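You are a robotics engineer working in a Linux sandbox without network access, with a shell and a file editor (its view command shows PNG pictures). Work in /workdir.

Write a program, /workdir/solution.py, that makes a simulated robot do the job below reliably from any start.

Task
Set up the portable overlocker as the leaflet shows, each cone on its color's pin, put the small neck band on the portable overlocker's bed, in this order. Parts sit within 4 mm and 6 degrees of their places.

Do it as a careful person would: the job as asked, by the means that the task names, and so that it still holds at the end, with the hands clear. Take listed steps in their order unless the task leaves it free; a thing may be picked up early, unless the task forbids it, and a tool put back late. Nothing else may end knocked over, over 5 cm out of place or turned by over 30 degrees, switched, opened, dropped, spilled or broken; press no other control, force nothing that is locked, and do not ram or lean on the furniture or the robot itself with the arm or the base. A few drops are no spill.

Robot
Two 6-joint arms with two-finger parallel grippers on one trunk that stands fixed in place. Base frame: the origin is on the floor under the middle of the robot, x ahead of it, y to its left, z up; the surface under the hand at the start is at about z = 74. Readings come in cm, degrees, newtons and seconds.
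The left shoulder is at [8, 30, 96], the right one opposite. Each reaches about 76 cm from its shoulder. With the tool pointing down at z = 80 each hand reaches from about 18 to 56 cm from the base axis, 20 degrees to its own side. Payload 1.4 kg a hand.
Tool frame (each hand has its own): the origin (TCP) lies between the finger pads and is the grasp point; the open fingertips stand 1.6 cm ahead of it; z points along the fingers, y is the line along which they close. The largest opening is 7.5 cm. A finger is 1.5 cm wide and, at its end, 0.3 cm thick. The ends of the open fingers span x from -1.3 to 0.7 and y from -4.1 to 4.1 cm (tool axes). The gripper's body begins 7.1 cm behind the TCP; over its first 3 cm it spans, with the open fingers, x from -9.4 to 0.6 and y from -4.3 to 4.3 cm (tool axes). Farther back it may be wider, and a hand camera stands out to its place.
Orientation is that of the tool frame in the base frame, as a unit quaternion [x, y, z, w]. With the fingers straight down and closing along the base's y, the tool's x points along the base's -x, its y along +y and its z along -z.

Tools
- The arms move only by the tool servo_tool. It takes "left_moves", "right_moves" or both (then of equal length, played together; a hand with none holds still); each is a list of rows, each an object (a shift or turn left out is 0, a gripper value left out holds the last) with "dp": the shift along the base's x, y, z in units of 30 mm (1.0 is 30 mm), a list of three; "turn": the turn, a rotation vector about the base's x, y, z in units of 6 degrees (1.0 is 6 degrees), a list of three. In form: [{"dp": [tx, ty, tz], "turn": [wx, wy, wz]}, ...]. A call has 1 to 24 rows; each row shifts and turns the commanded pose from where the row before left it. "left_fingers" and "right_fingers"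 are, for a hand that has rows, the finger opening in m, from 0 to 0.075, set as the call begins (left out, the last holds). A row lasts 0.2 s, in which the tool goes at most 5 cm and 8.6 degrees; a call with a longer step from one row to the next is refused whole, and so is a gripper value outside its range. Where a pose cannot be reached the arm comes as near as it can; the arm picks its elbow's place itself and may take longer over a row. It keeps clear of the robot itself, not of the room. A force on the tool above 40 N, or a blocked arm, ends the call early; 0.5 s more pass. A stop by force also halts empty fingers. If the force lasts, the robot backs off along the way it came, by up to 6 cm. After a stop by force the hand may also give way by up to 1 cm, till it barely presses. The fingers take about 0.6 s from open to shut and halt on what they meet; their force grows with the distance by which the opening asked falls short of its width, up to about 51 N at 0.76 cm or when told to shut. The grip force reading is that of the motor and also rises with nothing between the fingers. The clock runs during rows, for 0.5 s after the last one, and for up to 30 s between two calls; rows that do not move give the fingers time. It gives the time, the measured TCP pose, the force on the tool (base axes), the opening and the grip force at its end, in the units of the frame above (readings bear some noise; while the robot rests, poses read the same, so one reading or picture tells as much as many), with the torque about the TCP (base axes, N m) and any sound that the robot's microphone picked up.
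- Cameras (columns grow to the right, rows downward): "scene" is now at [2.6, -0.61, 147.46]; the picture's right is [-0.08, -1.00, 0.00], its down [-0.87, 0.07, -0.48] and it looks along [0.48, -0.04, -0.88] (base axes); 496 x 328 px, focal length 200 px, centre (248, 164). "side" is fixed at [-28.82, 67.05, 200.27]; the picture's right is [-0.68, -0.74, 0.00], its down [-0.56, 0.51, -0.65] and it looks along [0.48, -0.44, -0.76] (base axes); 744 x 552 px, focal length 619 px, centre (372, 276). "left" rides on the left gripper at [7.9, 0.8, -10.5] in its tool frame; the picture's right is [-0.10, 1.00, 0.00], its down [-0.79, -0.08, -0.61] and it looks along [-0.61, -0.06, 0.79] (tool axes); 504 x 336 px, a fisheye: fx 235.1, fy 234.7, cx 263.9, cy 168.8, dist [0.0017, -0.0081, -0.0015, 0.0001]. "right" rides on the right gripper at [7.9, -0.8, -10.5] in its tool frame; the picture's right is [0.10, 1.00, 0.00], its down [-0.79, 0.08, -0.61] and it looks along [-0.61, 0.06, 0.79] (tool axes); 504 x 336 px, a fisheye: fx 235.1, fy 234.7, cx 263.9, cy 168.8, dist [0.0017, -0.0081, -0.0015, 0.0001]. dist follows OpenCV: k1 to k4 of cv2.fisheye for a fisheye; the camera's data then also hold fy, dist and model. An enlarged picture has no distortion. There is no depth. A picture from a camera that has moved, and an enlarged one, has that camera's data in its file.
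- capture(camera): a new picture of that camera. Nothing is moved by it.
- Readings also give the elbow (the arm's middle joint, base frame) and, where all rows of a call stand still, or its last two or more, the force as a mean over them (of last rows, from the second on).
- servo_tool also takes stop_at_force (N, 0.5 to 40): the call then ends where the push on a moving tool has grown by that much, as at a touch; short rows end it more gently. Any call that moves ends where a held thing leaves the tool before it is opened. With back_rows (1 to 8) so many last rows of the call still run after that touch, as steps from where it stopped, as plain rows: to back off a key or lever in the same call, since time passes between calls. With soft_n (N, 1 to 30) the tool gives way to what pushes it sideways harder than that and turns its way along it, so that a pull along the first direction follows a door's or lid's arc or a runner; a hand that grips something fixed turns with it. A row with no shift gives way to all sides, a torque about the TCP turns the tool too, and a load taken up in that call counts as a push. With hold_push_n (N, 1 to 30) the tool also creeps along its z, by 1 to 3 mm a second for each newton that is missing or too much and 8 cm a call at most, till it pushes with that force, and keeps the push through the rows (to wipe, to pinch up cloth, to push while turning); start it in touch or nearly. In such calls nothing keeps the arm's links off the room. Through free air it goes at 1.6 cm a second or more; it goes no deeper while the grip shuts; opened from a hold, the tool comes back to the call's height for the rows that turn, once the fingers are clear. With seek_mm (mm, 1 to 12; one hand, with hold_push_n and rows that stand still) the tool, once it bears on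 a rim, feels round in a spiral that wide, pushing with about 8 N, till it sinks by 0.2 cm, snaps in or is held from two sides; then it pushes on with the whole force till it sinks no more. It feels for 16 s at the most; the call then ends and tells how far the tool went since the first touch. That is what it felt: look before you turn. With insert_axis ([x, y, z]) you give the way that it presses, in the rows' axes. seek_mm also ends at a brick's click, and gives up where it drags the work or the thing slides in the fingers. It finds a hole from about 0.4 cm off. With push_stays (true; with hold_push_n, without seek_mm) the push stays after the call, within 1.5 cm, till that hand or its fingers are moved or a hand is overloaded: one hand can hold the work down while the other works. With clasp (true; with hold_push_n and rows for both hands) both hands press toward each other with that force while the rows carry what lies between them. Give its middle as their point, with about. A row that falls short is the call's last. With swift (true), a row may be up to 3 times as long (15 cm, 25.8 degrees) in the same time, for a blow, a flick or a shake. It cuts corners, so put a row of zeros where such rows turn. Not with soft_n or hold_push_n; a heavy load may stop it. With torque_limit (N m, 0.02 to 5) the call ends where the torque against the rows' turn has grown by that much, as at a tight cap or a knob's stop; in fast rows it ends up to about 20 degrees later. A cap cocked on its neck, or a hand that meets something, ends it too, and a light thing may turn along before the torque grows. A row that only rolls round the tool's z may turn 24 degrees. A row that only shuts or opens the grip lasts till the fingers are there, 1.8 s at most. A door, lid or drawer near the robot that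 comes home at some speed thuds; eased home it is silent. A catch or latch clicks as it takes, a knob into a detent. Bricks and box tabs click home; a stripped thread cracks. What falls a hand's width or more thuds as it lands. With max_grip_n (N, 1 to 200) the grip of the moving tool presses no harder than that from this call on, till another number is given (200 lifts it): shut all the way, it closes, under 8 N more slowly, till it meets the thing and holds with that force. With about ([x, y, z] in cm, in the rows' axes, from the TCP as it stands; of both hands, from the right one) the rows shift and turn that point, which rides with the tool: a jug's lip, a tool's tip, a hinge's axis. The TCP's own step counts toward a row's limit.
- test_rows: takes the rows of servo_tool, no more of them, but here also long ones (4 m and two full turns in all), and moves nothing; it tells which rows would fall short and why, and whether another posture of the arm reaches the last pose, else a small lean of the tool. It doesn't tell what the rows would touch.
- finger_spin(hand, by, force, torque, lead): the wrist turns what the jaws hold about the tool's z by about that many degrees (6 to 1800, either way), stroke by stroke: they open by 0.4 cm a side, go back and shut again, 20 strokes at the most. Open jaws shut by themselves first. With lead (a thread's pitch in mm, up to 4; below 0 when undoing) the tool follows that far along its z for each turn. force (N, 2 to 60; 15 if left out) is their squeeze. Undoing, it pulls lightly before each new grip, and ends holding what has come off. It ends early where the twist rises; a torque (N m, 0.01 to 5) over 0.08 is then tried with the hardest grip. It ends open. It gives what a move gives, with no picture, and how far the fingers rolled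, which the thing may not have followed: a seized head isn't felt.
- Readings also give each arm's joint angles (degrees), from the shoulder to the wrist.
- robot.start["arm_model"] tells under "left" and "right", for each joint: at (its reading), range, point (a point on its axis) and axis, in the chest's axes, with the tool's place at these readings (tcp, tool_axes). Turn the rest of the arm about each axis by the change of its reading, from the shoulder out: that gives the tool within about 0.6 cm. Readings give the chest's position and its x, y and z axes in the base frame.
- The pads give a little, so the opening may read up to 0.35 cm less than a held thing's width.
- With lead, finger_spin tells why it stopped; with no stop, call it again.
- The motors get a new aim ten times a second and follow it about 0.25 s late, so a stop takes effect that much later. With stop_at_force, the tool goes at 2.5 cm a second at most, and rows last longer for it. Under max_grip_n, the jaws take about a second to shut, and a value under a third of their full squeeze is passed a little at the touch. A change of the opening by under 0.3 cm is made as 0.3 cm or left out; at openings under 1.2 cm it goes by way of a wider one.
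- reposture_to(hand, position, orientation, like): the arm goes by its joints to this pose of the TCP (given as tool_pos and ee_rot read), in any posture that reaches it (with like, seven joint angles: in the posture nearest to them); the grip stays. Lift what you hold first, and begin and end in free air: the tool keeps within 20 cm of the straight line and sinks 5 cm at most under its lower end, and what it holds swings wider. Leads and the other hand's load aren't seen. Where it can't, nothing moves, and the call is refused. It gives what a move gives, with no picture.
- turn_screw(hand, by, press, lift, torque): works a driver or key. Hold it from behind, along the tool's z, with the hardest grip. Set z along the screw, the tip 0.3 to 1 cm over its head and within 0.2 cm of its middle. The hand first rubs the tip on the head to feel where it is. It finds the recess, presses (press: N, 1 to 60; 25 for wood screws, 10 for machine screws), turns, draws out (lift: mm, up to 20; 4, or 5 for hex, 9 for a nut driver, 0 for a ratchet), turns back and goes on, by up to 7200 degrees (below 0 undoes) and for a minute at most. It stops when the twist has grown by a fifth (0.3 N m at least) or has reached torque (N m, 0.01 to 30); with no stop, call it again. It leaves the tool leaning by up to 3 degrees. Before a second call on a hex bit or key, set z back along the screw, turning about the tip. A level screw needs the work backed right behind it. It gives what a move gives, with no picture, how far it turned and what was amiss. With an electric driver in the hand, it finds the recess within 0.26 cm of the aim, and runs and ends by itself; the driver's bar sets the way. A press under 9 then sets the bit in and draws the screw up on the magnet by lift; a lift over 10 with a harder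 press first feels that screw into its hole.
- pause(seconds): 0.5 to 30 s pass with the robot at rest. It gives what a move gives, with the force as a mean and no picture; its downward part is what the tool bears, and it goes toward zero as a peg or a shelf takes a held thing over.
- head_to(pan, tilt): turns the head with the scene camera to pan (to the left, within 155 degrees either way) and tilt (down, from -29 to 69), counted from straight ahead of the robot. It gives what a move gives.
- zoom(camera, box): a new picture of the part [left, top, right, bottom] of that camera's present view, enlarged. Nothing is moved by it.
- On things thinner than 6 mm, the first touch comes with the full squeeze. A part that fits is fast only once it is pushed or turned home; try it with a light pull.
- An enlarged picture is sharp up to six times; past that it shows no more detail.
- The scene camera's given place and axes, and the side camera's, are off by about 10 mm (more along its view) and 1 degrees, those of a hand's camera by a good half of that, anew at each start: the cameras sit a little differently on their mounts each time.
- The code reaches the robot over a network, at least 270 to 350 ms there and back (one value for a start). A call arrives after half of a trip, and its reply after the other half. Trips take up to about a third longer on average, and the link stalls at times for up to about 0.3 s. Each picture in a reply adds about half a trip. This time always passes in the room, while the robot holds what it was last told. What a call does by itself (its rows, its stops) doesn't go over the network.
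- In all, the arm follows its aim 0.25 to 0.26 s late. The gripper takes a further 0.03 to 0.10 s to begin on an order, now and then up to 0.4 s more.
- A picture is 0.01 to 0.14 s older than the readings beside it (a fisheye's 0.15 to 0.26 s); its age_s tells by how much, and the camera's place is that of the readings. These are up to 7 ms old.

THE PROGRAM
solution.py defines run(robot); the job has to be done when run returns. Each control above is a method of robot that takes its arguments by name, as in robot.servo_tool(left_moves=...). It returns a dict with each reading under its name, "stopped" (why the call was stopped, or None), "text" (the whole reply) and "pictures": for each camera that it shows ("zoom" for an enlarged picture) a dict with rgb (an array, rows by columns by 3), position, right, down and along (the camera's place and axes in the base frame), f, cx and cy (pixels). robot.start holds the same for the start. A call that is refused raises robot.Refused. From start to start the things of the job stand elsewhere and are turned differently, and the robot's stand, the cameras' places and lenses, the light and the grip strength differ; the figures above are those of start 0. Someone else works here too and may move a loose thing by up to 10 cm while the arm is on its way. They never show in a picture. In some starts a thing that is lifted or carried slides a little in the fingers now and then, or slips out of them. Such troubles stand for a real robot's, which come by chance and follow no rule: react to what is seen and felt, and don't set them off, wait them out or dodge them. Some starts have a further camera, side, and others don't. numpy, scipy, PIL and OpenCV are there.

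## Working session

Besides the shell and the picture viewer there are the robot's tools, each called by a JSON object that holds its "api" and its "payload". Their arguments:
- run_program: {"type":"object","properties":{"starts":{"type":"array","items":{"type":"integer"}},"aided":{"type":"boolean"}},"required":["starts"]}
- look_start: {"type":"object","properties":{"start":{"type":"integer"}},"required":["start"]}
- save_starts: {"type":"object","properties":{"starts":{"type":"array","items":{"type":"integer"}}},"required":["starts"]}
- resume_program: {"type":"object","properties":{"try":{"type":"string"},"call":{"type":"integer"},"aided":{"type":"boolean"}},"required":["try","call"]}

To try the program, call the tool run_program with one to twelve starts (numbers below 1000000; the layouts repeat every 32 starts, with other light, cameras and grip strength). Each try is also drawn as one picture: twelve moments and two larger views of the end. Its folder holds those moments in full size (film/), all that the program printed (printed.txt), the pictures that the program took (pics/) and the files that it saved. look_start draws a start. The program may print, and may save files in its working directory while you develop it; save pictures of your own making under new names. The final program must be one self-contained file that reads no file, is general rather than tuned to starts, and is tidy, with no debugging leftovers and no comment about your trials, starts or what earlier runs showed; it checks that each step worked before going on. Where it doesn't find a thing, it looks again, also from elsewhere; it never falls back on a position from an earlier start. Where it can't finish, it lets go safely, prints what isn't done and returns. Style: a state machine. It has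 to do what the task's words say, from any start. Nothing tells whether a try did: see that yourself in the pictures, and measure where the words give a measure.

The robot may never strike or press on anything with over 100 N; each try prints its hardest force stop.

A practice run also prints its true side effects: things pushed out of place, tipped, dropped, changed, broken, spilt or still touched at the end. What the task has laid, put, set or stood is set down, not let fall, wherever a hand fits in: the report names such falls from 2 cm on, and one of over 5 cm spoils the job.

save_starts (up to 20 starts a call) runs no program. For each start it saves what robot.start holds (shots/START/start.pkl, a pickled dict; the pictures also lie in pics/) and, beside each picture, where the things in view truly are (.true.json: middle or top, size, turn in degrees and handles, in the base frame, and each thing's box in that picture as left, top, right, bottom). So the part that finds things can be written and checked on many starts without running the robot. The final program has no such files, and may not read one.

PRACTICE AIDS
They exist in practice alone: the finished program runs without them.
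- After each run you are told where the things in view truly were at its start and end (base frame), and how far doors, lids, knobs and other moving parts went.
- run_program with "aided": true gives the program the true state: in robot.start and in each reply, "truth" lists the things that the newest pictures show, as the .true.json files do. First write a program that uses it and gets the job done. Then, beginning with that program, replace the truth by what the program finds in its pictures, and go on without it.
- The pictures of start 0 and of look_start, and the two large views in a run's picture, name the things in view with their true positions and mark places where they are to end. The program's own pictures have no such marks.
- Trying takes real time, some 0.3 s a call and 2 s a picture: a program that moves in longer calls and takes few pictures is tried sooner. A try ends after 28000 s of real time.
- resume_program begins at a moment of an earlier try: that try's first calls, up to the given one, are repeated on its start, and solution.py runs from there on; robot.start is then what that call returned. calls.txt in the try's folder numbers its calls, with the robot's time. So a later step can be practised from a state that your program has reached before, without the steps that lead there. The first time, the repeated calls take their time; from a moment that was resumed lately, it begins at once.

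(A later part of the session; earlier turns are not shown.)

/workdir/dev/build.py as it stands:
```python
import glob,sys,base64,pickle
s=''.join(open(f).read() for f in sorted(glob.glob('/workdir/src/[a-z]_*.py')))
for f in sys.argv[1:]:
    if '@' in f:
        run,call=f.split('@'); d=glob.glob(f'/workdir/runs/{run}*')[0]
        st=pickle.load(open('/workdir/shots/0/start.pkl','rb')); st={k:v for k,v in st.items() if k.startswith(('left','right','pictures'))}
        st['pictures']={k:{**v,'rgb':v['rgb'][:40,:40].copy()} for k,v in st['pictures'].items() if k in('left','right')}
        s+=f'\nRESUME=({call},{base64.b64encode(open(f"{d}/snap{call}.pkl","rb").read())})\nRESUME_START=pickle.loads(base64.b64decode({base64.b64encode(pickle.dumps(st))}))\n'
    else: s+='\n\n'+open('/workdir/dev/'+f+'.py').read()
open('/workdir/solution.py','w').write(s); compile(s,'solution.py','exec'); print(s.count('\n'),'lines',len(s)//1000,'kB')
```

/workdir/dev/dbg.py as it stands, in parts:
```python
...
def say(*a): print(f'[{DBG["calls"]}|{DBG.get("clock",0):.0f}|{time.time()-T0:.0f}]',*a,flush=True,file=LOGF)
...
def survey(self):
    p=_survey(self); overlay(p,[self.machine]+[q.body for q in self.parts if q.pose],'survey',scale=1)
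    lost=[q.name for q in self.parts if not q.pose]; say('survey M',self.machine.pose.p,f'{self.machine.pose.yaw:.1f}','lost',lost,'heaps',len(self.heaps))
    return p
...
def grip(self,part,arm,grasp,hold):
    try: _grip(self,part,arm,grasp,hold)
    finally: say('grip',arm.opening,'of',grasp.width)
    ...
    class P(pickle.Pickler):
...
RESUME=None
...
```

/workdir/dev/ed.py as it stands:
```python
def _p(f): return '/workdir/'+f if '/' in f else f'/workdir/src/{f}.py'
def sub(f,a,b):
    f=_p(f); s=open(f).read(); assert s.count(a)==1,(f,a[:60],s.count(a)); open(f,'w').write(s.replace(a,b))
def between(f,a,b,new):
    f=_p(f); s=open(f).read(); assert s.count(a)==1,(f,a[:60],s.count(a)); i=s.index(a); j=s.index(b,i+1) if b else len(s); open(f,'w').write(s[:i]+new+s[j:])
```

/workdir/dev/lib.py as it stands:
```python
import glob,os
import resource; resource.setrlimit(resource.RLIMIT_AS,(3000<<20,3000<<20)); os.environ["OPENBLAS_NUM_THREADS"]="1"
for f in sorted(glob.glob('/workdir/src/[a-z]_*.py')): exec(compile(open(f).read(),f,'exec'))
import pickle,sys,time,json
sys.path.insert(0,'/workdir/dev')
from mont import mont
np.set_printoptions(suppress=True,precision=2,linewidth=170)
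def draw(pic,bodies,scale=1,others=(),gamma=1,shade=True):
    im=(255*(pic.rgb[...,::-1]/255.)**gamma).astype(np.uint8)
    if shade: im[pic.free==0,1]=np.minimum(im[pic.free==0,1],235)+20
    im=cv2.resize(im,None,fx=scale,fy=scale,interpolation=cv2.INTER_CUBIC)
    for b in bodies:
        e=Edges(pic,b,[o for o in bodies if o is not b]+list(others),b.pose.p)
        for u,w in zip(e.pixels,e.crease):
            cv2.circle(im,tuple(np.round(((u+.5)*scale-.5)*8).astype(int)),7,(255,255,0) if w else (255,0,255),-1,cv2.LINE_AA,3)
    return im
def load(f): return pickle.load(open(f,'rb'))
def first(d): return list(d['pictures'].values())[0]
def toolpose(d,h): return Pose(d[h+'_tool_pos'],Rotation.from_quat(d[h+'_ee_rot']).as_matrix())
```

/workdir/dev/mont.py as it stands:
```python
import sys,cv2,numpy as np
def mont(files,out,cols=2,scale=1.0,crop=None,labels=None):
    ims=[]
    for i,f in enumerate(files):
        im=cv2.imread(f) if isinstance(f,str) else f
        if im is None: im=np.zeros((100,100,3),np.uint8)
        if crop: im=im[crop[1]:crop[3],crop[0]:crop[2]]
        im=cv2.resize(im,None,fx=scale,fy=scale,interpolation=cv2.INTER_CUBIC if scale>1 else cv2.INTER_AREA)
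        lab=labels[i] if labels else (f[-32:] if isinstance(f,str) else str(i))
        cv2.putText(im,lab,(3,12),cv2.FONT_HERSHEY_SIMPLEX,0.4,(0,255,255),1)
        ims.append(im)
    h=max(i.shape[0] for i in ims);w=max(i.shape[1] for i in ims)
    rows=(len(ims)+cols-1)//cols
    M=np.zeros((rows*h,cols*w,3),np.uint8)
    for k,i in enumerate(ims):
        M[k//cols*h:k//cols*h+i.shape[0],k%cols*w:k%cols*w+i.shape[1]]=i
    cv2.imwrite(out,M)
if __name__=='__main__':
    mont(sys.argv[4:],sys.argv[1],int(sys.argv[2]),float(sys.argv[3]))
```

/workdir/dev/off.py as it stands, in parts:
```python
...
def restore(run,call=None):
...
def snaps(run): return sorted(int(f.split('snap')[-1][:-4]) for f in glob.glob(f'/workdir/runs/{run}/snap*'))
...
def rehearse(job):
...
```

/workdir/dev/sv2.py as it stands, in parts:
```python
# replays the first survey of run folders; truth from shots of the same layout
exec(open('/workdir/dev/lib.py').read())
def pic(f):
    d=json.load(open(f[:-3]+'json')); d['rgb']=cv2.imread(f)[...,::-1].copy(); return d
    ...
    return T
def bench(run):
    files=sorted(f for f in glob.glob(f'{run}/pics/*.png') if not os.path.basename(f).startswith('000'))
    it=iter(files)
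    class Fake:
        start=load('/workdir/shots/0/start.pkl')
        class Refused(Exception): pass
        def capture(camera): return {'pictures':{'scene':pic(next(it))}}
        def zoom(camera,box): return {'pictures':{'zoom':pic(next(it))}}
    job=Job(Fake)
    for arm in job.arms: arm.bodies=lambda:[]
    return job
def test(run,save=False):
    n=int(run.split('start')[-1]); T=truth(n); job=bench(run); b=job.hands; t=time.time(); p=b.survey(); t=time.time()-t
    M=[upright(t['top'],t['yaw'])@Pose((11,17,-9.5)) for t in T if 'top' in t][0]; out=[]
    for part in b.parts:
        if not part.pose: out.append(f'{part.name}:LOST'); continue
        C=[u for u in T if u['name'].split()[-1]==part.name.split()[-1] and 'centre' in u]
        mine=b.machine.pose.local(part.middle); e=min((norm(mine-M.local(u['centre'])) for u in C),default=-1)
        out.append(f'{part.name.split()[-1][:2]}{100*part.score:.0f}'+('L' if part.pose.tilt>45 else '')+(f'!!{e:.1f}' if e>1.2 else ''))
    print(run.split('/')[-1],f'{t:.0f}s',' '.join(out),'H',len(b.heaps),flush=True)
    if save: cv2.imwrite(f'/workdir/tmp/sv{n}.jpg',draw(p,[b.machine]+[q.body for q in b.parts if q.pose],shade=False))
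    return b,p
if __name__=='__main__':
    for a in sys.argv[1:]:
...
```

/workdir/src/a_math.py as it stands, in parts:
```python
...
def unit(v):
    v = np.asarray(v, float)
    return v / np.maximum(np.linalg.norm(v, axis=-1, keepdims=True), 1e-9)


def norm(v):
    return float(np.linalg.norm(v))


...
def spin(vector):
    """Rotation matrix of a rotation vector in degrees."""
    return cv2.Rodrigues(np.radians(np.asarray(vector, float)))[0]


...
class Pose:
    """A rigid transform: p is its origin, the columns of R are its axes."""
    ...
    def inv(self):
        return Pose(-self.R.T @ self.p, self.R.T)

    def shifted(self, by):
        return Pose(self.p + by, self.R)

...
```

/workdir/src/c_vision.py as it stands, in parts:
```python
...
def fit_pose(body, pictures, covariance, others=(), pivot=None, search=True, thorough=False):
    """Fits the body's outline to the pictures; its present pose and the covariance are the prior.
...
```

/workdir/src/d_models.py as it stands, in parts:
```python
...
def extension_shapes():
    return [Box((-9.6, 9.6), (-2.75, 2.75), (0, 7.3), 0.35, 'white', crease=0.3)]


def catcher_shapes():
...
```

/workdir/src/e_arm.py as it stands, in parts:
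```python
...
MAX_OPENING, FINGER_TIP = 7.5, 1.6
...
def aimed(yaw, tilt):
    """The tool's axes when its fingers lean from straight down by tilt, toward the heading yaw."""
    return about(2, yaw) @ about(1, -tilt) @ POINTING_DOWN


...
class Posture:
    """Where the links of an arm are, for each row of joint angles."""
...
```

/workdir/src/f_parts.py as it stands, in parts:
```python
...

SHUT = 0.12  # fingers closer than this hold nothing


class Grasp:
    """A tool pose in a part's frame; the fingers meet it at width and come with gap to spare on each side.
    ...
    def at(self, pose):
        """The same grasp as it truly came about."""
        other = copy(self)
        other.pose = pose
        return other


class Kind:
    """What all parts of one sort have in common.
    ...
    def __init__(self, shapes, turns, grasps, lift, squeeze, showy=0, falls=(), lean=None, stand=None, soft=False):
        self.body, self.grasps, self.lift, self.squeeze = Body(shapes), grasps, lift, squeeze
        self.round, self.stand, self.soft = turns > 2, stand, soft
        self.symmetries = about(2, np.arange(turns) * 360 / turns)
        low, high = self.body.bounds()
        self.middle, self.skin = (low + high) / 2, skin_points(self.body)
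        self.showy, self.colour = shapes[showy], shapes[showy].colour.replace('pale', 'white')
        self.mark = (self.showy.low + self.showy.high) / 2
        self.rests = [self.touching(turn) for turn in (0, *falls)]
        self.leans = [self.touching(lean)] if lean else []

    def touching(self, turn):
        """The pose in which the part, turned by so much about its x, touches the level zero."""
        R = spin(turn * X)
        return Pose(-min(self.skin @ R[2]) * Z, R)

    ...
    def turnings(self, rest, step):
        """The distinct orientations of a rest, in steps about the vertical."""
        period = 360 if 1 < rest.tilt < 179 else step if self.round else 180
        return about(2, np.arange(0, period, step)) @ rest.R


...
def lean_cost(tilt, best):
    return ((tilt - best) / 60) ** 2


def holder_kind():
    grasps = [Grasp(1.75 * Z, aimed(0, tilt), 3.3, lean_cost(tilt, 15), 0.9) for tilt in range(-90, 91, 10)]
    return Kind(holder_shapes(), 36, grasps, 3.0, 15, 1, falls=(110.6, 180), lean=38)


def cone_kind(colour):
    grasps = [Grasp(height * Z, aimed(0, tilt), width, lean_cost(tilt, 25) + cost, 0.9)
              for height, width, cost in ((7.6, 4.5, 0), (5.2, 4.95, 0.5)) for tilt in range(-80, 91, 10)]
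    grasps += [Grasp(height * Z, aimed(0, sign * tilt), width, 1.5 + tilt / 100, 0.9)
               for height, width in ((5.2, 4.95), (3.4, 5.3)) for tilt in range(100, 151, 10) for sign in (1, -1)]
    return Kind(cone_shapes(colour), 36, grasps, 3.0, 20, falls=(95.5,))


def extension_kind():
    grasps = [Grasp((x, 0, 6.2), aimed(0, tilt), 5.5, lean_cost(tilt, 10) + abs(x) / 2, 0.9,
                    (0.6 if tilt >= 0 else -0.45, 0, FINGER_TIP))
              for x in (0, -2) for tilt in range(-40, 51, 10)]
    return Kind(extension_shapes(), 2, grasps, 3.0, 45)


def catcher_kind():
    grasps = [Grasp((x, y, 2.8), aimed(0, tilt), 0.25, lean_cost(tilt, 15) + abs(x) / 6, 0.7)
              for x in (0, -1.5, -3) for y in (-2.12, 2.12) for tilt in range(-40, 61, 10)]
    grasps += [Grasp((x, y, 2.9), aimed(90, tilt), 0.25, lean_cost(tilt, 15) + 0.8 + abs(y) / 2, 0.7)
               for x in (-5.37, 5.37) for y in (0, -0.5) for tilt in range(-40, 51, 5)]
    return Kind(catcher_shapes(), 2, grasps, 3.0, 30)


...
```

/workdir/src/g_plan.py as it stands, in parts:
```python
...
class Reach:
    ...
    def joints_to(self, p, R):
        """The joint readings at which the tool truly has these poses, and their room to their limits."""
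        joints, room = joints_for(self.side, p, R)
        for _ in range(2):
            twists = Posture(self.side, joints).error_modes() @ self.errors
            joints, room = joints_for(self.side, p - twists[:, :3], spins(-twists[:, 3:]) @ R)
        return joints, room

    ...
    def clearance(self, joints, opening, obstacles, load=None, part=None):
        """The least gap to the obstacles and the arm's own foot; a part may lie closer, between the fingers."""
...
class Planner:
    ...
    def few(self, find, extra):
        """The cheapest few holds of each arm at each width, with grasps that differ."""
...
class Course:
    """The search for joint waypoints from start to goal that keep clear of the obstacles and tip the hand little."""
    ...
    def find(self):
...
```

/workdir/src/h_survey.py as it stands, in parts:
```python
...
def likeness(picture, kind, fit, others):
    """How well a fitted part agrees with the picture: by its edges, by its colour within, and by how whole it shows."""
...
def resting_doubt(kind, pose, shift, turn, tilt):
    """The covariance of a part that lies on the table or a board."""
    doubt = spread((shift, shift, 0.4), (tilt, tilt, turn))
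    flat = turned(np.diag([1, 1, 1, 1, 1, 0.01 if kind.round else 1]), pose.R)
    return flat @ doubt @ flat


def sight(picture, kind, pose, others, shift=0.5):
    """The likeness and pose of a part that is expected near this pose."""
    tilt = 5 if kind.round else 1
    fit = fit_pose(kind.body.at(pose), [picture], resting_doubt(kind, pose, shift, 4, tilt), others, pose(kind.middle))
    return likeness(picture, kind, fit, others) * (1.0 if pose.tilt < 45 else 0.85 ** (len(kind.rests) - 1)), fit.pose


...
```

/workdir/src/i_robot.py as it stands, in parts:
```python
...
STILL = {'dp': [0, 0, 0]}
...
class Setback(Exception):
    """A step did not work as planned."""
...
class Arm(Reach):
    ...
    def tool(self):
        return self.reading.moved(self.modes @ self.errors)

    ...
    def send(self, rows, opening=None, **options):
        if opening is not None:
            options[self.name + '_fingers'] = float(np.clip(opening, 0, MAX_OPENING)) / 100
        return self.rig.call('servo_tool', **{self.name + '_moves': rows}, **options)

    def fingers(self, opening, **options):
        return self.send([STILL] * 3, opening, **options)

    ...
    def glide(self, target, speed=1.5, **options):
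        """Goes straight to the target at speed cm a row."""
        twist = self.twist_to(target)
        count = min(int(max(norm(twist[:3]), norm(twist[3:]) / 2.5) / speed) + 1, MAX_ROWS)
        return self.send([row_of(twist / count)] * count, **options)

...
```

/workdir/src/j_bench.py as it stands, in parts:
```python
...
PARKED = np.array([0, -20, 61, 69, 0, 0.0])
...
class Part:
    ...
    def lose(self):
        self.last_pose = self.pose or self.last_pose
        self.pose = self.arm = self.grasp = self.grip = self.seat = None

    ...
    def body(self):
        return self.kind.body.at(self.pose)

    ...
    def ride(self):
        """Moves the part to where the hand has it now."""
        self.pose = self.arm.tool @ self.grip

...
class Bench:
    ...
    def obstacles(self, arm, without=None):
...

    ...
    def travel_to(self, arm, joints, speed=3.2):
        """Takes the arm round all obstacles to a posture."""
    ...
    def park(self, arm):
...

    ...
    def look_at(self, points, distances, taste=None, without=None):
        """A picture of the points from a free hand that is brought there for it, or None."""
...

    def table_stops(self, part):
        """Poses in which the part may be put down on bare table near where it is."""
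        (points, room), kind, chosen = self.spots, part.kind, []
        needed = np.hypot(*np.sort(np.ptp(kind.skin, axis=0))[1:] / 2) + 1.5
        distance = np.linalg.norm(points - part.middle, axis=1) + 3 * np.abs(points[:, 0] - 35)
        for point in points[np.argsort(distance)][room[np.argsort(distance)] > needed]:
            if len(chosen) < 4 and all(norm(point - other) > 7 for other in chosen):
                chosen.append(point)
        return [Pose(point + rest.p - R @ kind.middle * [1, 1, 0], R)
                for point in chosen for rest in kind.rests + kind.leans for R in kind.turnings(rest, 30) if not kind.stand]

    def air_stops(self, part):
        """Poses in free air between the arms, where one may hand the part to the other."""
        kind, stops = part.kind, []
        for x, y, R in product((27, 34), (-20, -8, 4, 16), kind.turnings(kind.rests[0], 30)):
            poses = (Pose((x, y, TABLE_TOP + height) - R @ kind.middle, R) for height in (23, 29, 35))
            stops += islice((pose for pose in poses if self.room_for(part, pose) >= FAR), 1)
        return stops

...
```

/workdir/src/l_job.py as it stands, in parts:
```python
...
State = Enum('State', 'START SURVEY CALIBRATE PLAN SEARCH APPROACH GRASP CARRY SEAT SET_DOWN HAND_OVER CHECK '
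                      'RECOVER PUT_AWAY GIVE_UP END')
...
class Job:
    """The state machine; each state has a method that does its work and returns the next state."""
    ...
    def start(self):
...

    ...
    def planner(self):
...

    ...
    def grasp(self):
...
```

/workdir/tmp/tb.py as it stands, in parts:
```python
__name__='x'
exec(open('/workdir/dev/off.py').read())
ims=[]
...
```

```bash
cd /workdir && cat > dev/x_drop.py <<'EOF'
# practice only: the first carried part is let fall, turned by about TEST_TURN; only that step is done
_lf=leaflet
def leaflet():
    L=_lf(); k=[i for i,s in enumerate(L) if TEST_PART in s[0].name][0]
    first=[L[k][0]]; return [first]+[s for i,s in enumerate(L) if i!=k]+([L[k][1:]] if L[k][1:] else [])
_carry=Job.carry; _once=[RESUME is None]
def carry(self):
    if not _once[0] or RESUME: return _carry(self)
    _once[0]=False
    hands,part,arm=self.hands,self.part,self.leg.arm
    g=np.random.default_rng(int(self.robot.start['pictures']['scene']['rgb'].sum()))
    lo,hi,h=TEST_TURN[g.integers(len(TEST_TURN))]
    points,room=hands.spots
    for k in range(3000):
        need=9 if k<1500 else 6
        ok=np.flatnonzero((room>need)&(points[:,0]<60)); pt=points[g.choice(ok)]
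        R=spin(g.uniform(0,360)*Z)@spin(g.uniform(lo,hi)*(X if g.random()<.75 else spin(g.uniform(0,360)*Z)@X))
        low=min((part.kind.skin-part.kind.middle)@R[2])
        pose=Pose(pt+(h+k/200-low)*Z-R@part.kind.middle,R); tool=pose@part.grip.inv()
        j,r=arm.joints_to(tool.p[None],tool.R[None])
        if r[0]>5 and arm.clearance(j,7.5,hands.obstacles(arm,part),part.grip(part.kind.skin))[0]>1:
            c=Course(arm,arm.joints,j[0],arm.opening,hands.obstacles(arm,part),part.grip(part.kind.skin))
            if c.find(): break
    say('TEST drop',pose.p,f'tilt {pose.tilt:.0f} k{k}')
    hands.travel_to(arm,j[0]); arm.fingers(7.5); arm.send([STILL]*3); arm.glide(arm.tool.shifted(-4*arm.tool.R[:,2]+2*Z)); arm.fingers(0); part.ride()
    if TEST_LOOK:
        part.lose(); hands.park(arm); hands.survey()
        t=[t for t in DBG['truth'] if t['name'].split()[-1]==part.name.split()[-1]][0]; say('TEST',t); c=np.array(t['centre'])
        for d in (X,Y,-X,-Y):
            hands.look_at(c+np.array([X,Y,-X,-Y]),(20,32),lambda joints,eyes:-8*unit(eyes-c)@unit(d+.7*Z))
        return State.END
    raise Setback('the arm did not arrive (test)')
Job.carry=carry
_chk=Job.check
def chk(self):
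    _chk(self); return State.END
Job.check=chk
SETBACKS_A_STEP=8
EOF
cat > dev/mk <<'EOF'
#!/bin/bash
# dev/mk PART TURNS LOOK [resume]
cd /workdir; echo "TEST_PART='$1'; TEST_TURN=$2; TEST_LOOK=$3" > dev/x_cfg.py; python dev/build.py dbg x_cfg x_drop $4
EOF
chmod +x dev/mk; dev/mk extension "[(85,95,3)]" True
```

```text
2706 lines 135 kB
```

{"api": "run_program", "payload": {"starts": [3,7], "aided": true}}

```text
start 3: the program ran to its end; ended at 199 s after 96 calls; force stops 0; side effects: none; picture: runs/037_start3/film.png
truly, at the start (base frame, cm): cone holder middle [32.5, 27.8, 76.5], turned 90.0 degrees; thread cone middle [56.5, 19.0, 80.4], turned 90.0 degrees; cone holder middle [32.5, 19.2, 76.5], turned 90.0 degrees; thread cone middle [47.5, 28.0, 80.4], turned 90.0 degrees; cone holder middle [30.5, 36.6, 75.7], turned 58.0 degrees; thread cone middle [64.8, 18.4, 79.6], turned 161.0 degrees; cone holder middle [39.5, 19.2, 76.5], turned 90.0 degrees; thread cone middle [47.5, 19.0, 80.4], turned 90.0 degrees; thread tree middle [58.9, -46.6, 89.0], turned 9.0 degrees; bed extension middle [56.5, -31.9, 78.4], turned -81.0 degrees; trim catcher middle [57.8, -40.0, 76.8], turned 9.0 degrees; small neck band middle [36.5, -34.3, 74.2], its own corners [[33.0, -42.2, 74.1], [39.6, -42.3, 74.1], [39.9, -42.2, 74.2], [33.3, -42.2, 74.3]], 55% lying open; portable overlocker's bed top [36.7, -8.3, 83.5], turned 0.0 degrees; cone board middle [45.0, 23.5, 75.1], turned -90.0 degrees; fittings board middle [57.7, -39.0, 76.0], turned -81.0 degrees; grey cardigan middle [59.5, 45.9, 76.8], its own corners (two of the hem, then the upper outer ends) [[60.3, 53.3, 74.3], [66.5, 38.0, 74.3], [59.4, 40.4, 74.5], [53.8, 46.1, 74.2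]], the middle of its top edge [65.3, 48.6, 74.2], 16% lying open
truly, at the end (base frame, cm): cone holder middle [32.5, 27.8, 76.5], turned 90.0 degrees; thread cone middle [56.5, 19.0, 80.4], turned 90.0 degrees; cone holder middle [32.5, 19.2, 76.5], turned 90.0 degrees; thread cone middle [47.5, 28.0, 80.4], turned 90.0 degrees; cone holder middle [30.5, 36.6, 75.7], turned 58.0 degrees; thread cone middle [64.8, 18.4, 79.6], turned 161.0 degrees; cone holder middle [39.5, 19.2, 76.5], turned 90.0 degrees; thread cone middle [47.5, 19.0, 80.4], turned 90.0 degrees; thread tree middle [58.9, -46.6, 89.0], turned 9.0 degrees; bed extension middle [44.3, -62.8, 77.1], turned -125.0 degrees; trim catcher middle [57.8, -40.0, 76.8], turned 9.0 degrees; small neck band middle [36.5, -34.3, 74.2], its own corners [[33.0, -42.2, 74.1], [39.6, -42.3, 74.1], [39.9, -42.2, 74.2], [33.3, -42.2, 74.3]], 55% lying open; portable overlocker's bed top [36.7, -8.3, 83.5], turned 0.0 degrees; orange shorts middle [57.4, -59.6, 77.8], its own corners (two of the hem, then the upper outer ends) [[52.7, -56.7, 74.1], [56.1, -65.1, 74.1], [61.4, -61.9, 74.4], [61.2, -56.9, 74.1]], the middle of its top edge [65.1, -57.5, 74.4], 19% lying open; fittings board middle [57.7, -39.0, 76.0], turned -81.0 degrees
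not done: bed extension, trim catcher, cone holder, cone holder, cone holder, cone holder, blue cone, green cone, red cone, yellow cone, thread tree, neck band
real 106s, cpu 28s, 96 calls, 601 MB

start 7: the program ran to its end; ended at 160 s after 73 calls; force stops 0; side effects: none; picture: runs/037_start7/film.png
truly, at the start (base frame, cm): cone holder middle [27.5, 32.8, 76.5], turned 90.0 degrees; thread cone middle [56.1, 24.9, 80.4], turned -135.0 degrees; cone holder middle [27.5, 24.2, 76.5], turned 90.0 degrees; thread cone middle [44.6, 36.2, 80.4], turned -88.0 degrees; cone holder middle [37.0, 36.9, 76.4], turned 164.0 degrees; thread cone middle [51.5, 33.0, 80.4], turned 90.0 degrees; cone holder middle [34.5, 24.2, 76.5], turned 90.0 degrees; thread cone middle [44.0, 26.0, 80.4], turned -17.0 degrees; thread tree middle [52.8, -40.3, 89.0], turned 3.0 degrees; bed extension middle [59.5, -25.9, 78.4], turned 90.0 degrees; trim catcher middle [52.3, -33.5, 76.8], turned 3.0 degrees; small neck band middle [31.5, -29.3, 74.2], its own corners [[28.0, -37.2, 74.1], [34.6, -37.3, 74.1], [34.9, -37.2, 74.2], [28.3, -37.2, 74.3]], 55% lying open; portable overlocker's bed top [31.7, -3.3, 83.5], turned 0.0 degrees; cone board middle [40.0, 28.5, 75.1], turned -90.0 degrees; fittings board middle [52.3, -32.5, 76.0], turned -87.0 degrees; grey cardigan middle [54.5, 50.9, 76.8], its own corners (two of the hem, then the upper outer ends) [[55.3, 58.3, 74.3], [61.5, 43.0, 74.3], [54.4, 45.4, 74.5], [48.8, 51.1, 74.2]], the middle of its top edge [60.3, 53.6, 74.2], 16% lying open
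truly, at the end (base frame, cm): cone holder middle [27.5, 32.8, 76.5], turned 90.0 degrees; thread cone middle [56.1, 24.9, 80.4], turned -135.0 degrees; cone holder middle [27.5, 24.2, 76.5], turned 90.0 degrees; thread cone middle [44.6, 36.2, 80.4], turned -88.0 degrees; cone holder middle [37.0, 36.9, 76.4], turned 164.0 degrees; thread cone middle [51.5, 33.0, 80.4], turned 90.0 degrees; cone holder middle [34.5, 24.2, 76.5], turned 90.0 degrees; thread cone middle [44.0, 26.0, 80.4], turned -17.0 degrees; thread tree middle [52.8, -40.3, 89.0], turned 3.0 degrees; bed extension middle [42.3, -48.2, 77.5], turned -173.0 degrees; trim catcher middle [52.3, -33.5, 76.8], turned 3.0 degrees; small neck band middle [31.5, -29.3, 74.2], its own corners [[28.0, -37.2, 74.1], [34.6, -37.3, 74.1], [34.9, -37.2, 74.2], [28.3, -37.2, 74.3]], 55% lying open; portable overlocker's bed top [31.7, -3.3, 83.5], turned 0.0 degrees
not done: bed extension, trim catcher, cone holder, cone holder, cone holder, cone holder, blue cone, green cone, red cone, yellow cone, thread tree, neck band
real 87s, cpu 26s, 73 calls, 595 MB
```

```bash
cd /workdir && grep -h TEST runs/037*/log.txt | cut -c1-260; F=$(ls runs/037_start3/pics/*_{left,right}.png | sort | tail -4; ls runs/037_start7/pics/*_{left,right}.png | sort| tail -2); python dev/mont.py tmp/a.png 3 1 $F
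```

```text
[67|140|74] TEST drop [ 37.37 -55.8   87.3 ] tilt 89 k114
[82|167|91] TEST {'name': 'bed extension', 'centre': [36.6, -59.3, 83.6], 'size': [5.5, 19.2, 7.3], 'yaw': 127.0, 'tilt': 90, 'foot_top_z': [74.0, 93.2]}
[58|129|66] TEST drop [ 37.58 -57.7   86.75] tilt 90 k43
[73|156|86] TEST {'name': 'bed extension', 'centre': [42.3, -48.2, 77.5], 'size': [5.5, 19.2, 7.3], 'yaw': -173.0, 'tilt': 92, 'foot_top_z': [74.0, 81.0]}
```

View /workdir/tmp/a.png

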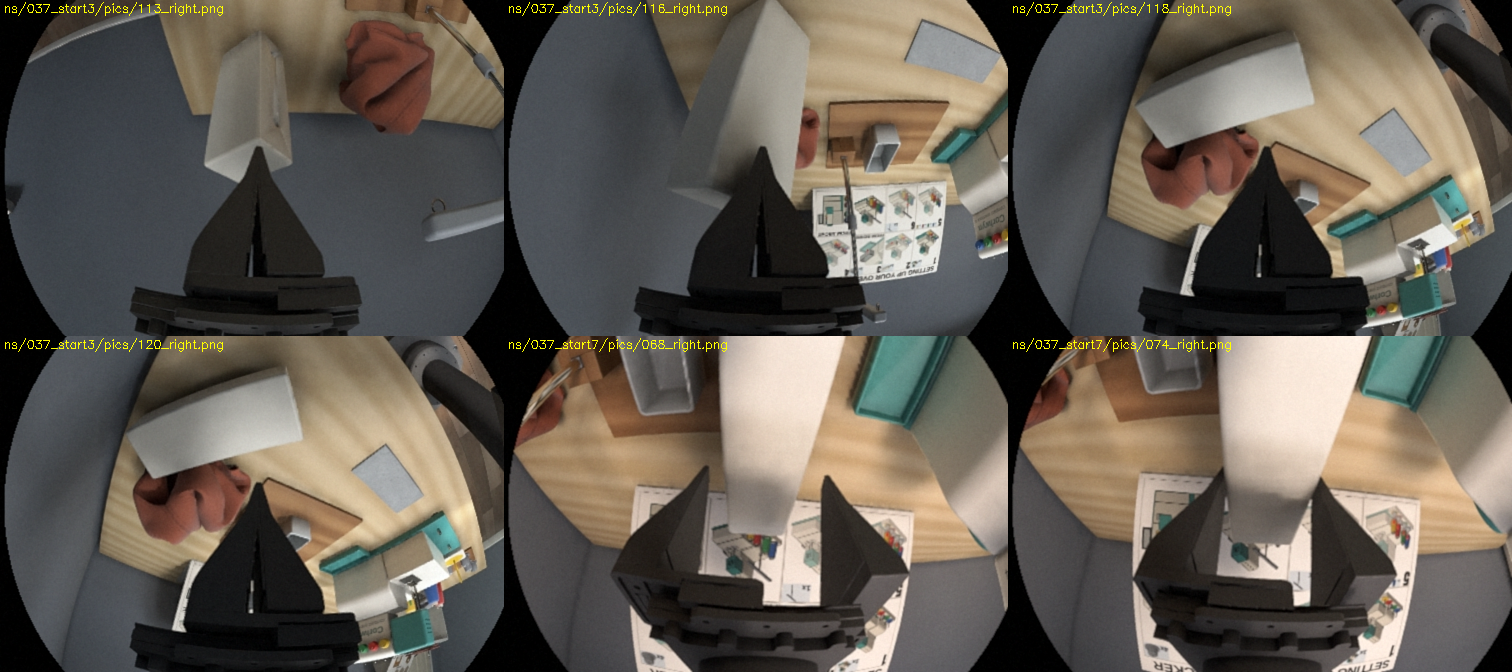

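```bash
cd /workdir && python - <<'EOF'
import cv2,glob,numpy as np
a=cv2.imread('runs/037_start3/pics/113_right.png')[20:190,190:310]; a=cv2.resize(a,None,fx=4,fy=4,interpolation=cv2.INTER_CUBIC)
out=[a]
for r in ('3','7'):
    f=sorted(glob.glob(f'runs/037_start{r}/o*survey.jpg'))[-1]; im=cv2.imread(f); print(f,im.shape)
    b=im[150:560,im.shape[1]-420:]; out.append(cv2.resize(b,(int(680*b.shape[1]/b.shape[0]),680)))
cv2.imwrite('tmp/a.png',np.hstack(out))
EOF
```

```text
runs/037_start3/o0082_survey.jpg (656, 1488, 3)
runs/037_start7/o0073_survey.jpg (656, 1488, 3)
```

View /workdir/tmp/a.png

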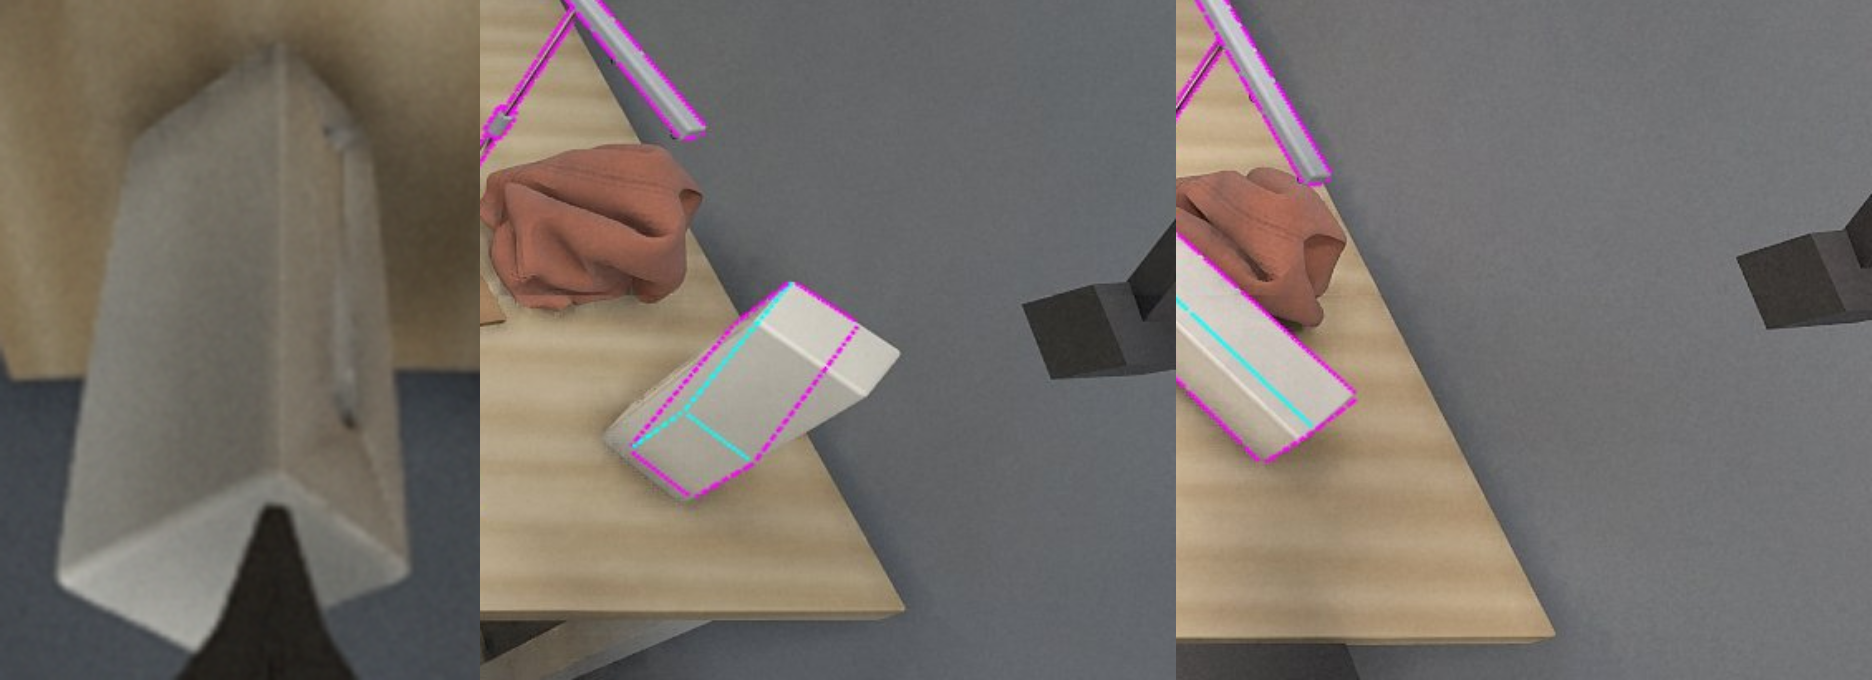

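```bash
cd /workdir && cp -r src /tmp/src_036 && cat > /tmp/e.py <<'EOF'
exec(open('/workdir/dev/ed.py').read())
sub('f_parts',"""        self.rests = [self.touching(turn) for turn in (0, *falls)]
        self.leans = [self.touching(lean)] if lean else []
""","""        self.rests = [self.touching(turn) for turn in (0 * X, *falls)]
        self.leans = [self.touching(lean * X)] if lean else []
""")
sub('f_parts','''        """The pose in which the part, turned by so much about its x, touches the level zero."""
        R = spin(turn * X)
''','''        """The pose in which the part, so turned, touches the level zero."""
        R = spin(turn)
''')
sub('f_parts',"falls=(110.6, 180)","falls=(110.6 * X, 180 * X)")
sub('f_parts',"falls=(95.5,)","falls=(95.5 * X,)")
sub('f_parts',"""    return Kind(extension_shapes(), 2, grasps, 3.0, 45)
""","""    grasps += [Grasp(spot, spin(turn * X) @ aimed(0, tilt), width, 1.5 + lean_cost(tilt, 0) / 2, 0.9, (-0.2, 0, FINGER_TIP))
               for turn, spot, width in ((90, (0, -0.5, 3.65), 7.3), (180, (0, 0, 2.5), 5.5)) for tilt in range(-60, 61, 10)]
    return Kind(extension_shapes(), 2, grasps, 3.0, 45, falls=BOX_FALLS)
""")
sub('f_parts',"""    return Kind(catcher_shapes(), 2, grasps, 3.0, 30)
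""","""    grasps += [Grasp((0, 0, 1.6), aimed(0, 180 + tilt), 4.5, 1.5 + lean_cost(tilt, 0) / 2, 0.9) for tilt in range(-60, 61, 10)]
    return Kind(catcher_shapes(), 2, grasps, 3.0, 30, falls=BOX_FALLS)
""")
sub('f_parts',"""SHUT = 0.12  # fingers closer than this hold nothing
""","""SHUT = 0.12  # fingers closer than this hold nothing
BOX_FALLS = (90 * X, 180 * X, 90 * Y)  # on its side, on its top, on its end
""")
sub('h_survey',"""    return likeness(picture, kind, fit, others) * (1.0 if pose.tilt < 45 else 0.85 ** (len(kind.rests) - 1)), fit.pose
""","""    odds = 1.0 if pose.tilt < 45 else 0.85 ** (len(kind.rests) - 1) if kind.round else 0.92
    return odds * likeness(picture, kind, fit, others), fit.pose
""")
sub('j_bench',"""        return [Pose(point + rest.p - R @ kind.middle * [1, 1, 0], R)
                for point in chosen for rest in kind.rests + kind.leans for R in kind.turnings(rest, 30) if not kind.stand]
""","""        rests = kind.rests + kind.leans if kind.round or part.pose.tilt > 45 else kind.rests[:1]
        return [Pose(point + rest.p - R @ kind.middle * [1, 1, 0], R)
                for point in chosen for rest in rests for R in kind.turnings(rest, 30) if not kind.stand]
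""")
EOF
python /tmp/e.py && cat > dev/sv3.py <<'EOF'
# replays a later survey: RUN@call (the survey that ended at that call), with the snapshot before it
exec(open('/workdir/dev/off.py').read().split("if __name__")[0])
exec(open('/workdir/dev/sv2.py').read().split('exec(open')[1].split('\n',1)[1].split('def bench')[0])
def later(run,snap,nth=-1,lose=None):
    job=restore(run,snap); b=job.hands
    scenes=sorted(glob.glob(f'/workdir/runs/{run}/pics/*_scene.png')); files=sorted(glob.glob(f'/workdir/runs/{run}/pics/*.png'))
    it=iter(files[files.index(scenes[nth]):])
    b.rig.robot.capture=lambda camera:{'pictures':{'scene':pic(next(it))}}
    b.rig.robot.zoom=lambda camera,box:{'pictures':{'zoom':pic(next(it))}}
    for arm in job.arms: arm.joints=PARKED.copy(); P=Posture(arm.side,PARKED); arm.reading=Pose(P.p[0],P.R[0])
    for p in b.parts:
        if lose in p.name: p.handled=True; p.lose(); part=p
    t=time.time(); picture=b.survey(); t=time.time()-t
    print(run,f'{t:.0f}s',part.pose and (part.middle,f'tilt {part.pose.tilt:.0f} xup {part.pose.R[2,0]:.2f} score {part.score:.2f}'))
    return job,part,picture
EOF
cat > /tmp/t.py <<'EOF'
exec(open('/workdir/dev/sv3.py').read())
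_s=sight
def sight(picture,kind,pose,others,shift=0.5):
    sc,p=_s(picture,kind,pose,others,shift)
    if kind.colour=='white' and not kind.stand: print('  sight',p(kind.middle),round(p.tilt),p.R[2,0].round(1),round(sc,2))
    return sc,p
for run,snap,nth in (('037_start3',None,-1),('037_start7',None,-1),('034_start17',62,3)):
    job,part,p=later(run,snap or snaps(run)[0],nth,'extension')
    print(rehearse(job))
EOF
python /tmp/t.py
```

```text
  sight [ 35.03 -58.8   83.73] 90 -1.0 0.8
  sight [ 34.96 -58.74  88.11] 91 -1.0 0.44
  sight [ 34.3  -57.51  85.11] 91 -1.0 0.8
  sight [ 34.75 -58.29  84.27] 90 -1.0 0.77
  sight [ 35.34 -59.35  83.15] 90 -1.0 0.77
  sight [ 35.1  -59.13  80.78] 90 -1.0 0.43
  sight [ 34.91 -58.79  79.07] 91 -1.0 0.54
037_start3 8s (array([ 35.03, -58.8 ,  83.73]), 'tilt 90 xup -1.00 score 0.80')
no way to bring the bed extension to its place 4s
  sight [ 43.09 -48.47  78.13] 0 0.0 0.75
  sight [ 43.79 -49.3   77.  ] 90 0.0 0.87
037_start7 9s (array([ 43.79, -49.3 ,  77.  ]), 'tilt 90 xup 0.01 score 0.87')
no way to bring the bed extension to its place 6s
  sight [ 35.09 -18.36  78.25] 179 -0.0 0.66
  sight [ 35.09 -19.2   77.28] 90 -0.0 0.49
  sight [ 31.93 -14.78  83.99] 90 -1.0 0.48
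  sight [ 40.99 -10.02  78.05] 180 0.0 0.0
  sight [ 34.05 -18.21  76.85] 89 0.0 0.58
  sight [ 32.87 -18.34  78.07] 1 -0.0 0.68
  sight [74.88 -0.98 84.13] 89 -1.0 0.61
  sight [ 40.27 -10.01  78.04] 0 -0.0 0.0
  sight [41.46 -9.41 77.06] 90 -0.0 0.0
  sight [ 28.62 -18.13  78.18] 2 -0.0 0.4
  sight [ 29.92 -18.19  78.15] 2 -0.0 0.47
  sight [ 32.67 -18.23  78.41] 1 -0.0 0.66
  sight [ 34.53 -18.37  78.15] 2 -0.0 0.54
  sight [ 35.18 -18.44  78.01] 2 -0.0 0.54
  sight [ 37.42 -18.5   78.12] 2 -0.0 0.45
034_start17 11s (array([ 32.87, -18.34,  78.07]), 'tilt 1 xup -0.01 score 0.68')
tension 2.4 r w5.5 0.2(t20 h1) 2.2(t20 h90)  2s | 2pt 48/48 z131 0.0s | 6pt 64/26 z96 0.1s
```

```bash
cd /workdir && cat > /tmp/t.py <<'EOF'
exec(open('/workdir/dev/sv3.py').read())
for run,snap,nth in (('037_start3',None,-1),('037_start7',None,-1)):
    job,part,p=later(run,snap or snaps(run)[0],nth,'extension')
    job.part=part; print(part.pose.R, job.hands.table.ravel())
    for y in (False,True):
        job.hands.heaps_yield=y; pl=job.planner()
        print('picks',[(h.arm.name[0],h.grasp.width,dsc(h.site)) for h in pl.few(pl.pick,lambda h:0)])
    print('places',[(h.arm.name[0],h.grasp.width,dsc(h.site)) for h in pl.few(pl.place,lambda h:0)])
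    st=job.hands.table_stops(part); print(len(st),{tuple(s(part.kind.middle)[:2].round()) for s in st})
EOF
python /tmp/t.py
```

```text
037_start3 9s (array([ 35.03, -58.8 ,  83.73]), 'tilt 90 xup -1.00 score 0.80')
[[ 0.01 -0.6   0.8 ]
 [-0.01  0.8   0.6 ]
 [-1.   -0.01 -0.  ]] [ 16.81 101.22 -71.6   59.62]
picks [('r', 7.3, '1.8(t71 h-53)')]
picks [('r', 7.3, '1.8(t71 h-53)')]
places [('l', 5.5, '2.2(t30 h-90)'), ('r', 5.5, '2.2(t30 h90)'), ('r', 5.5, '2.3(t10 h90)'), ('r', 5.5, '2.4(t50 h90)'), ('r', 5.5, '2.4(t10 h-90)'), ('l', 5.5, '2.7(t10 h-90)'), ('r', 5.5, '3.0(t40 h90)')]
144 {(np.float64(86.0), np.float64(15.0)), (np.float64(77.0), np.float64(35.0)), (np.float64(81.0), np.float64(10.0)), (np.float64(88.0), np.float64(7.0))}
037_start7 10s (array([ 43.79, -49.3 ,  77.  ]), 'tilt 90 xup 0.01 score 0.87')
[[ 0.85 -0.01  0.53]
 [ 0.53 -0.01 -0.85]
 [ 0.01  1.   -0.  ]] [ 19.72  99.24 -64.06  63.43]
picks [('r', 7.3, '1.9(t21 h32)'), ('r', 7.3, '3.2(t1 h49)')]
picks [('r', 7.3, '1.9(t21 h32)'), ('r', 7.3, '3.2(t1 h49)')]
places [('l', 5.5, '2.1(t30 h-90)'), ('r', 5.5, '2.2(t30 h90)'), ('l', 5.5, '2.2(t10 h-90)'), ('r', 5.5, '2.3(t10 h90)'), ('r', 5.5, '2.3(t50 h90)'), ('r', 5.5, '2.4(t10 h-90)'), ('l', 5.5, '4.2(t10 h90)')]
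144 {(np.float64(75.0), np.float64(41.0)), (np.float64(77.0), np.float64(17.0)), (np.float64(81.0), np.float64(11.0)), (np.float64(35.0), np.float64(51.0))}
```

```bash
cd /workdir && cat > /tmp/e.py <<'EOF'
exec(open('/workdir/dev/ed.py').read())
between('j_bench','''    def table_stops(self, part):''','''    def air_stops(self, part):''','''    def table_stops(self, part):
        """Poses in which the part may be put down on bare table near where it is."""
        (points, room), kind, stops = self.spots, part.kind, []
        order = np.argsort(np.linalg.norm(points - part.middle, axis=1) + 3 * np.abs(points[:, 0] - 35))
        for rest in kind.rests + kind.leans if kind.round or part.pose.tilt > 45 else kind.rests[:1]:
            sizes, chosen = np.ptp(rest(kind.skin), axis=0), []
            needed = norm(np.sort(sizes)[1:] if kind.round else sizes[:2]) / 2 + 1.5
            for point in points[order][room[order] > needed]:
                if len(chosen) < 4 and all(norm(point - other) > 7 for other in chosen):
                    chosen.append(point)
            stops += [Pose(point + rest.p - R @ kind.middle * (X + Y), R) for point in chosen for R in kind.turnings(rest, 30)]
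        return [] if kind.stand else stops

''')
sub('f_parts',"""    return Kind(extension_shapes(), 2, grasps, 3.0, 45, falls""","""    grasps += [Grasp((-6, 0, 3.65), aimed(0, tilt), 5.5, 1.5, 0.9) for tilt in range(60, 121, 15)]
    return Kind(extension_shapes(), 2, grasps, 3.0, 45, falls""")
sub('h_survey','''def sight(picture, kind, pose, others, shift=0.5):
    """The likeness and pose of a part that is expected near this pose."""
    tilt = 5 if kind.round else 1
    fit = fit_pose(kind.body.at(pose), [picture], resting_doubt(kind, pose, shift, 4, tilt), others, pose(kind.middle))
''','''def sight(picture, kind, pose, others):
    """The likeness and pose of a part that is expected near this pose."""
    tilt = 5 if kind.round or pose.tilt > 45 else 1
    fit = fit_pose(kind.body.at(pose), [picture], resting_doubt(kind, pose, 0.5, 4, tilt), others, pose(kind.middle))
''')
EOF
python /tmp/e.py; grep -n "resting_doubt\|sight(" src/*.py | cut -c1-140; cat dev/ed.py; cat > /tmp/t.py <<'EOF'
exec(open('/workdir/dev/sv3.py').read())
_s=sight
def sight(picture,kind,pose,others):
    sc,p=_s(picture,kind,pose,others)
    if kind.colour=='white' and not kind.stand and sc>.5: print('  sight',p(kind.middle),round(p.tilt),p.R[2,0].round(1),round(sc,2))
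    return sc,p
for run,snap,nth in (('037_start3',None,-1),('037_start7',None,-1),('034_start17',62,3)):
    job,part,p=later(run,snap or snaps(run)[0],nth,'extension')
    for flip in (0,1):
        print(rehearse(job), job.leg and (job.leg.target(part.kind.middle),round(job.leg.target.tilt),job.leg.target.R[:,2]))
        part.pose=part.pose@Pose(part.kind.middle,spin(180*X))@Pose(-part.kind.middle); job.leg=None
EOF
python /tmp/t.py
```

```text
src/h_survey.py:96:def resting_doubt(kind, pose, shift, turn, tilt):
src/h_survey.py:103:def sight(picture, kind, pose, others):
src/h_survey.py:106:    fit = fit_pose(kind.body.at(pose), [picture], resting_doubt(kind, pose, 0.5, 4, tilt), others, pose(kind.middle))
src/h_survey.py:144:            found.append(sight(picture, kind, pose, others))
src/h_survey.py:149:        found += [sight(picture, kind, pose @ Pose(slide * X), others) for slide in (-4.5, -3, -1.5, 1.5, 3, 4.5)]
src/j_bench.py:125:                score, pose = sight(picture, part.kind, part.pose, [self.machine, *self.things(part)])
def _p(f): return '/workdir/'+f if '/' in f else f'/workdir/src/{f}.py'
def sub(f,a,b):
    f=_p(f); s=open(f).read(); assert s.count(a)==1,(f,a[:60],s.count(a)); open(f,'w').write(s.replace(a,b))
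def between(f,a,b,new):
    f=_p(f); s=open(f).read(); assert s.count(a)==1,(f,a[:60],s.count(a)); i=s.index(a); j=s.index(b,i+1) if b else len(s); open(f,'w').write(s[:i]+new+s[j:])
  sight [ 34.86 -58.71  83.89] 91 -1.0 0.81
  sight [ 34.11 -57.17  85.91] 91 -1.0 0.66
  sight [ 34.6  -58.05  84.54] 91 -1.0 0.79
  sight [ 35.29 -59.42  83.12] 91 -1.0 0.78
  sight [ 35.26 -59.37  81.3 ] 92 -1.0 0.61
  sight [ 35.42 -59.74  79.99] 93 -1.0 0.77
037_start3 9s (array([ 34.86, -58.71,  83.89]), 'tilt 91 xup -1.00 score 0.81')
tension 8.1 r w5.5 2.3(t1 h-97) 0.4(t0 h-107) table 7s | 2pt 52/52 z131 0.0s | 2pt 38/38 z95 0.0s (array([ 26.81, -45.6 ,  83.6 ]), 90, array([0.5 , 0.87, 0.  ]))
tension 7.2 r w5.5 1.4(t1 h-97) 0.4(t0 h-107) table 4s | 2pt 54/54 z131 0.0s | 2pt 51/51 z95 0.0s (array([ 26.81, -45.6 ,  83.6 ]), 90, array([0.5 , 0.87, 0.  ]))
  sight [ 43.09 -48.47  78.13] 0 0.0 0.75
  sight [ 43.84 -49.25  77.01] 91 0.1 0.92
037_start7 11s (array([ 43.84, -49.25,  77.01]), 'tilt 91 xup 0.07 score 0.92')
tension 9.5 r w7.3 1.7(t24 h36) 2.2(t70 h-0) table 4s | 5pt 64/59 z131 0.4s | 7pt 72/60 z93 0.5s (array([ 26.72, -50.06,  83.6 ]), 90, array([0., 1., 0.]))
no way to bring the bed extension to its place 10s None
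  sight [ 35.12 -18.41  78.11] 178 0.0 0.67
  sight [ 35.11 -18.63  77.2 ] 97 0.0 0.57
  sight [ 31.76 -16.32  84.48] 89 -1.0 0.72
  sight [ 34.9  -18.41  76.88] 83 -0.2 0.68
  sight [ 32.87 -18.34  78.07] 1 -0.0 0.68
  sight [75.1  -0.83 84.14] 88 -1.0 0.69
  sight [ 31.41 -15.82  86.74] 83 -1.0 0.72
  sight [ 31.43 -16.    85.77] 86 -1.0 0.8
  sight [ 32.15 -16.61  83.38] 91 -1.0 0.7
  sight [ 32.62 -17.01  81.93] 94 -1.0 0.57
  sight [ 32.99 -17.37  80.56] 98 -1.0 0.53
034_start17 12s (array([ 31.43, -16.  ,  85.77]), 'tilt 86 xup -0.98 score 0.80')
tension 6.9 r w5.5 0.4(t35 h-19) 1.0(t30 h60) table 6s | 2pt 51/51 z131 0.0s | 7pt 75/70 z96 0.4s (array([ 28.05, -43.99,  83.6 ]), 90, array([0.5 , 0.87, 0.  ]))
tension 5.7 l w5.5 0.6(t45 h-15) 0.3(t50 h60) table 3s | 5pt 78/77 z131 0.3s | 8pt 136/90 z114 1.1s (array([33.05, 51.01, 77.65]), 0, array([0., 0., 1.]))
```

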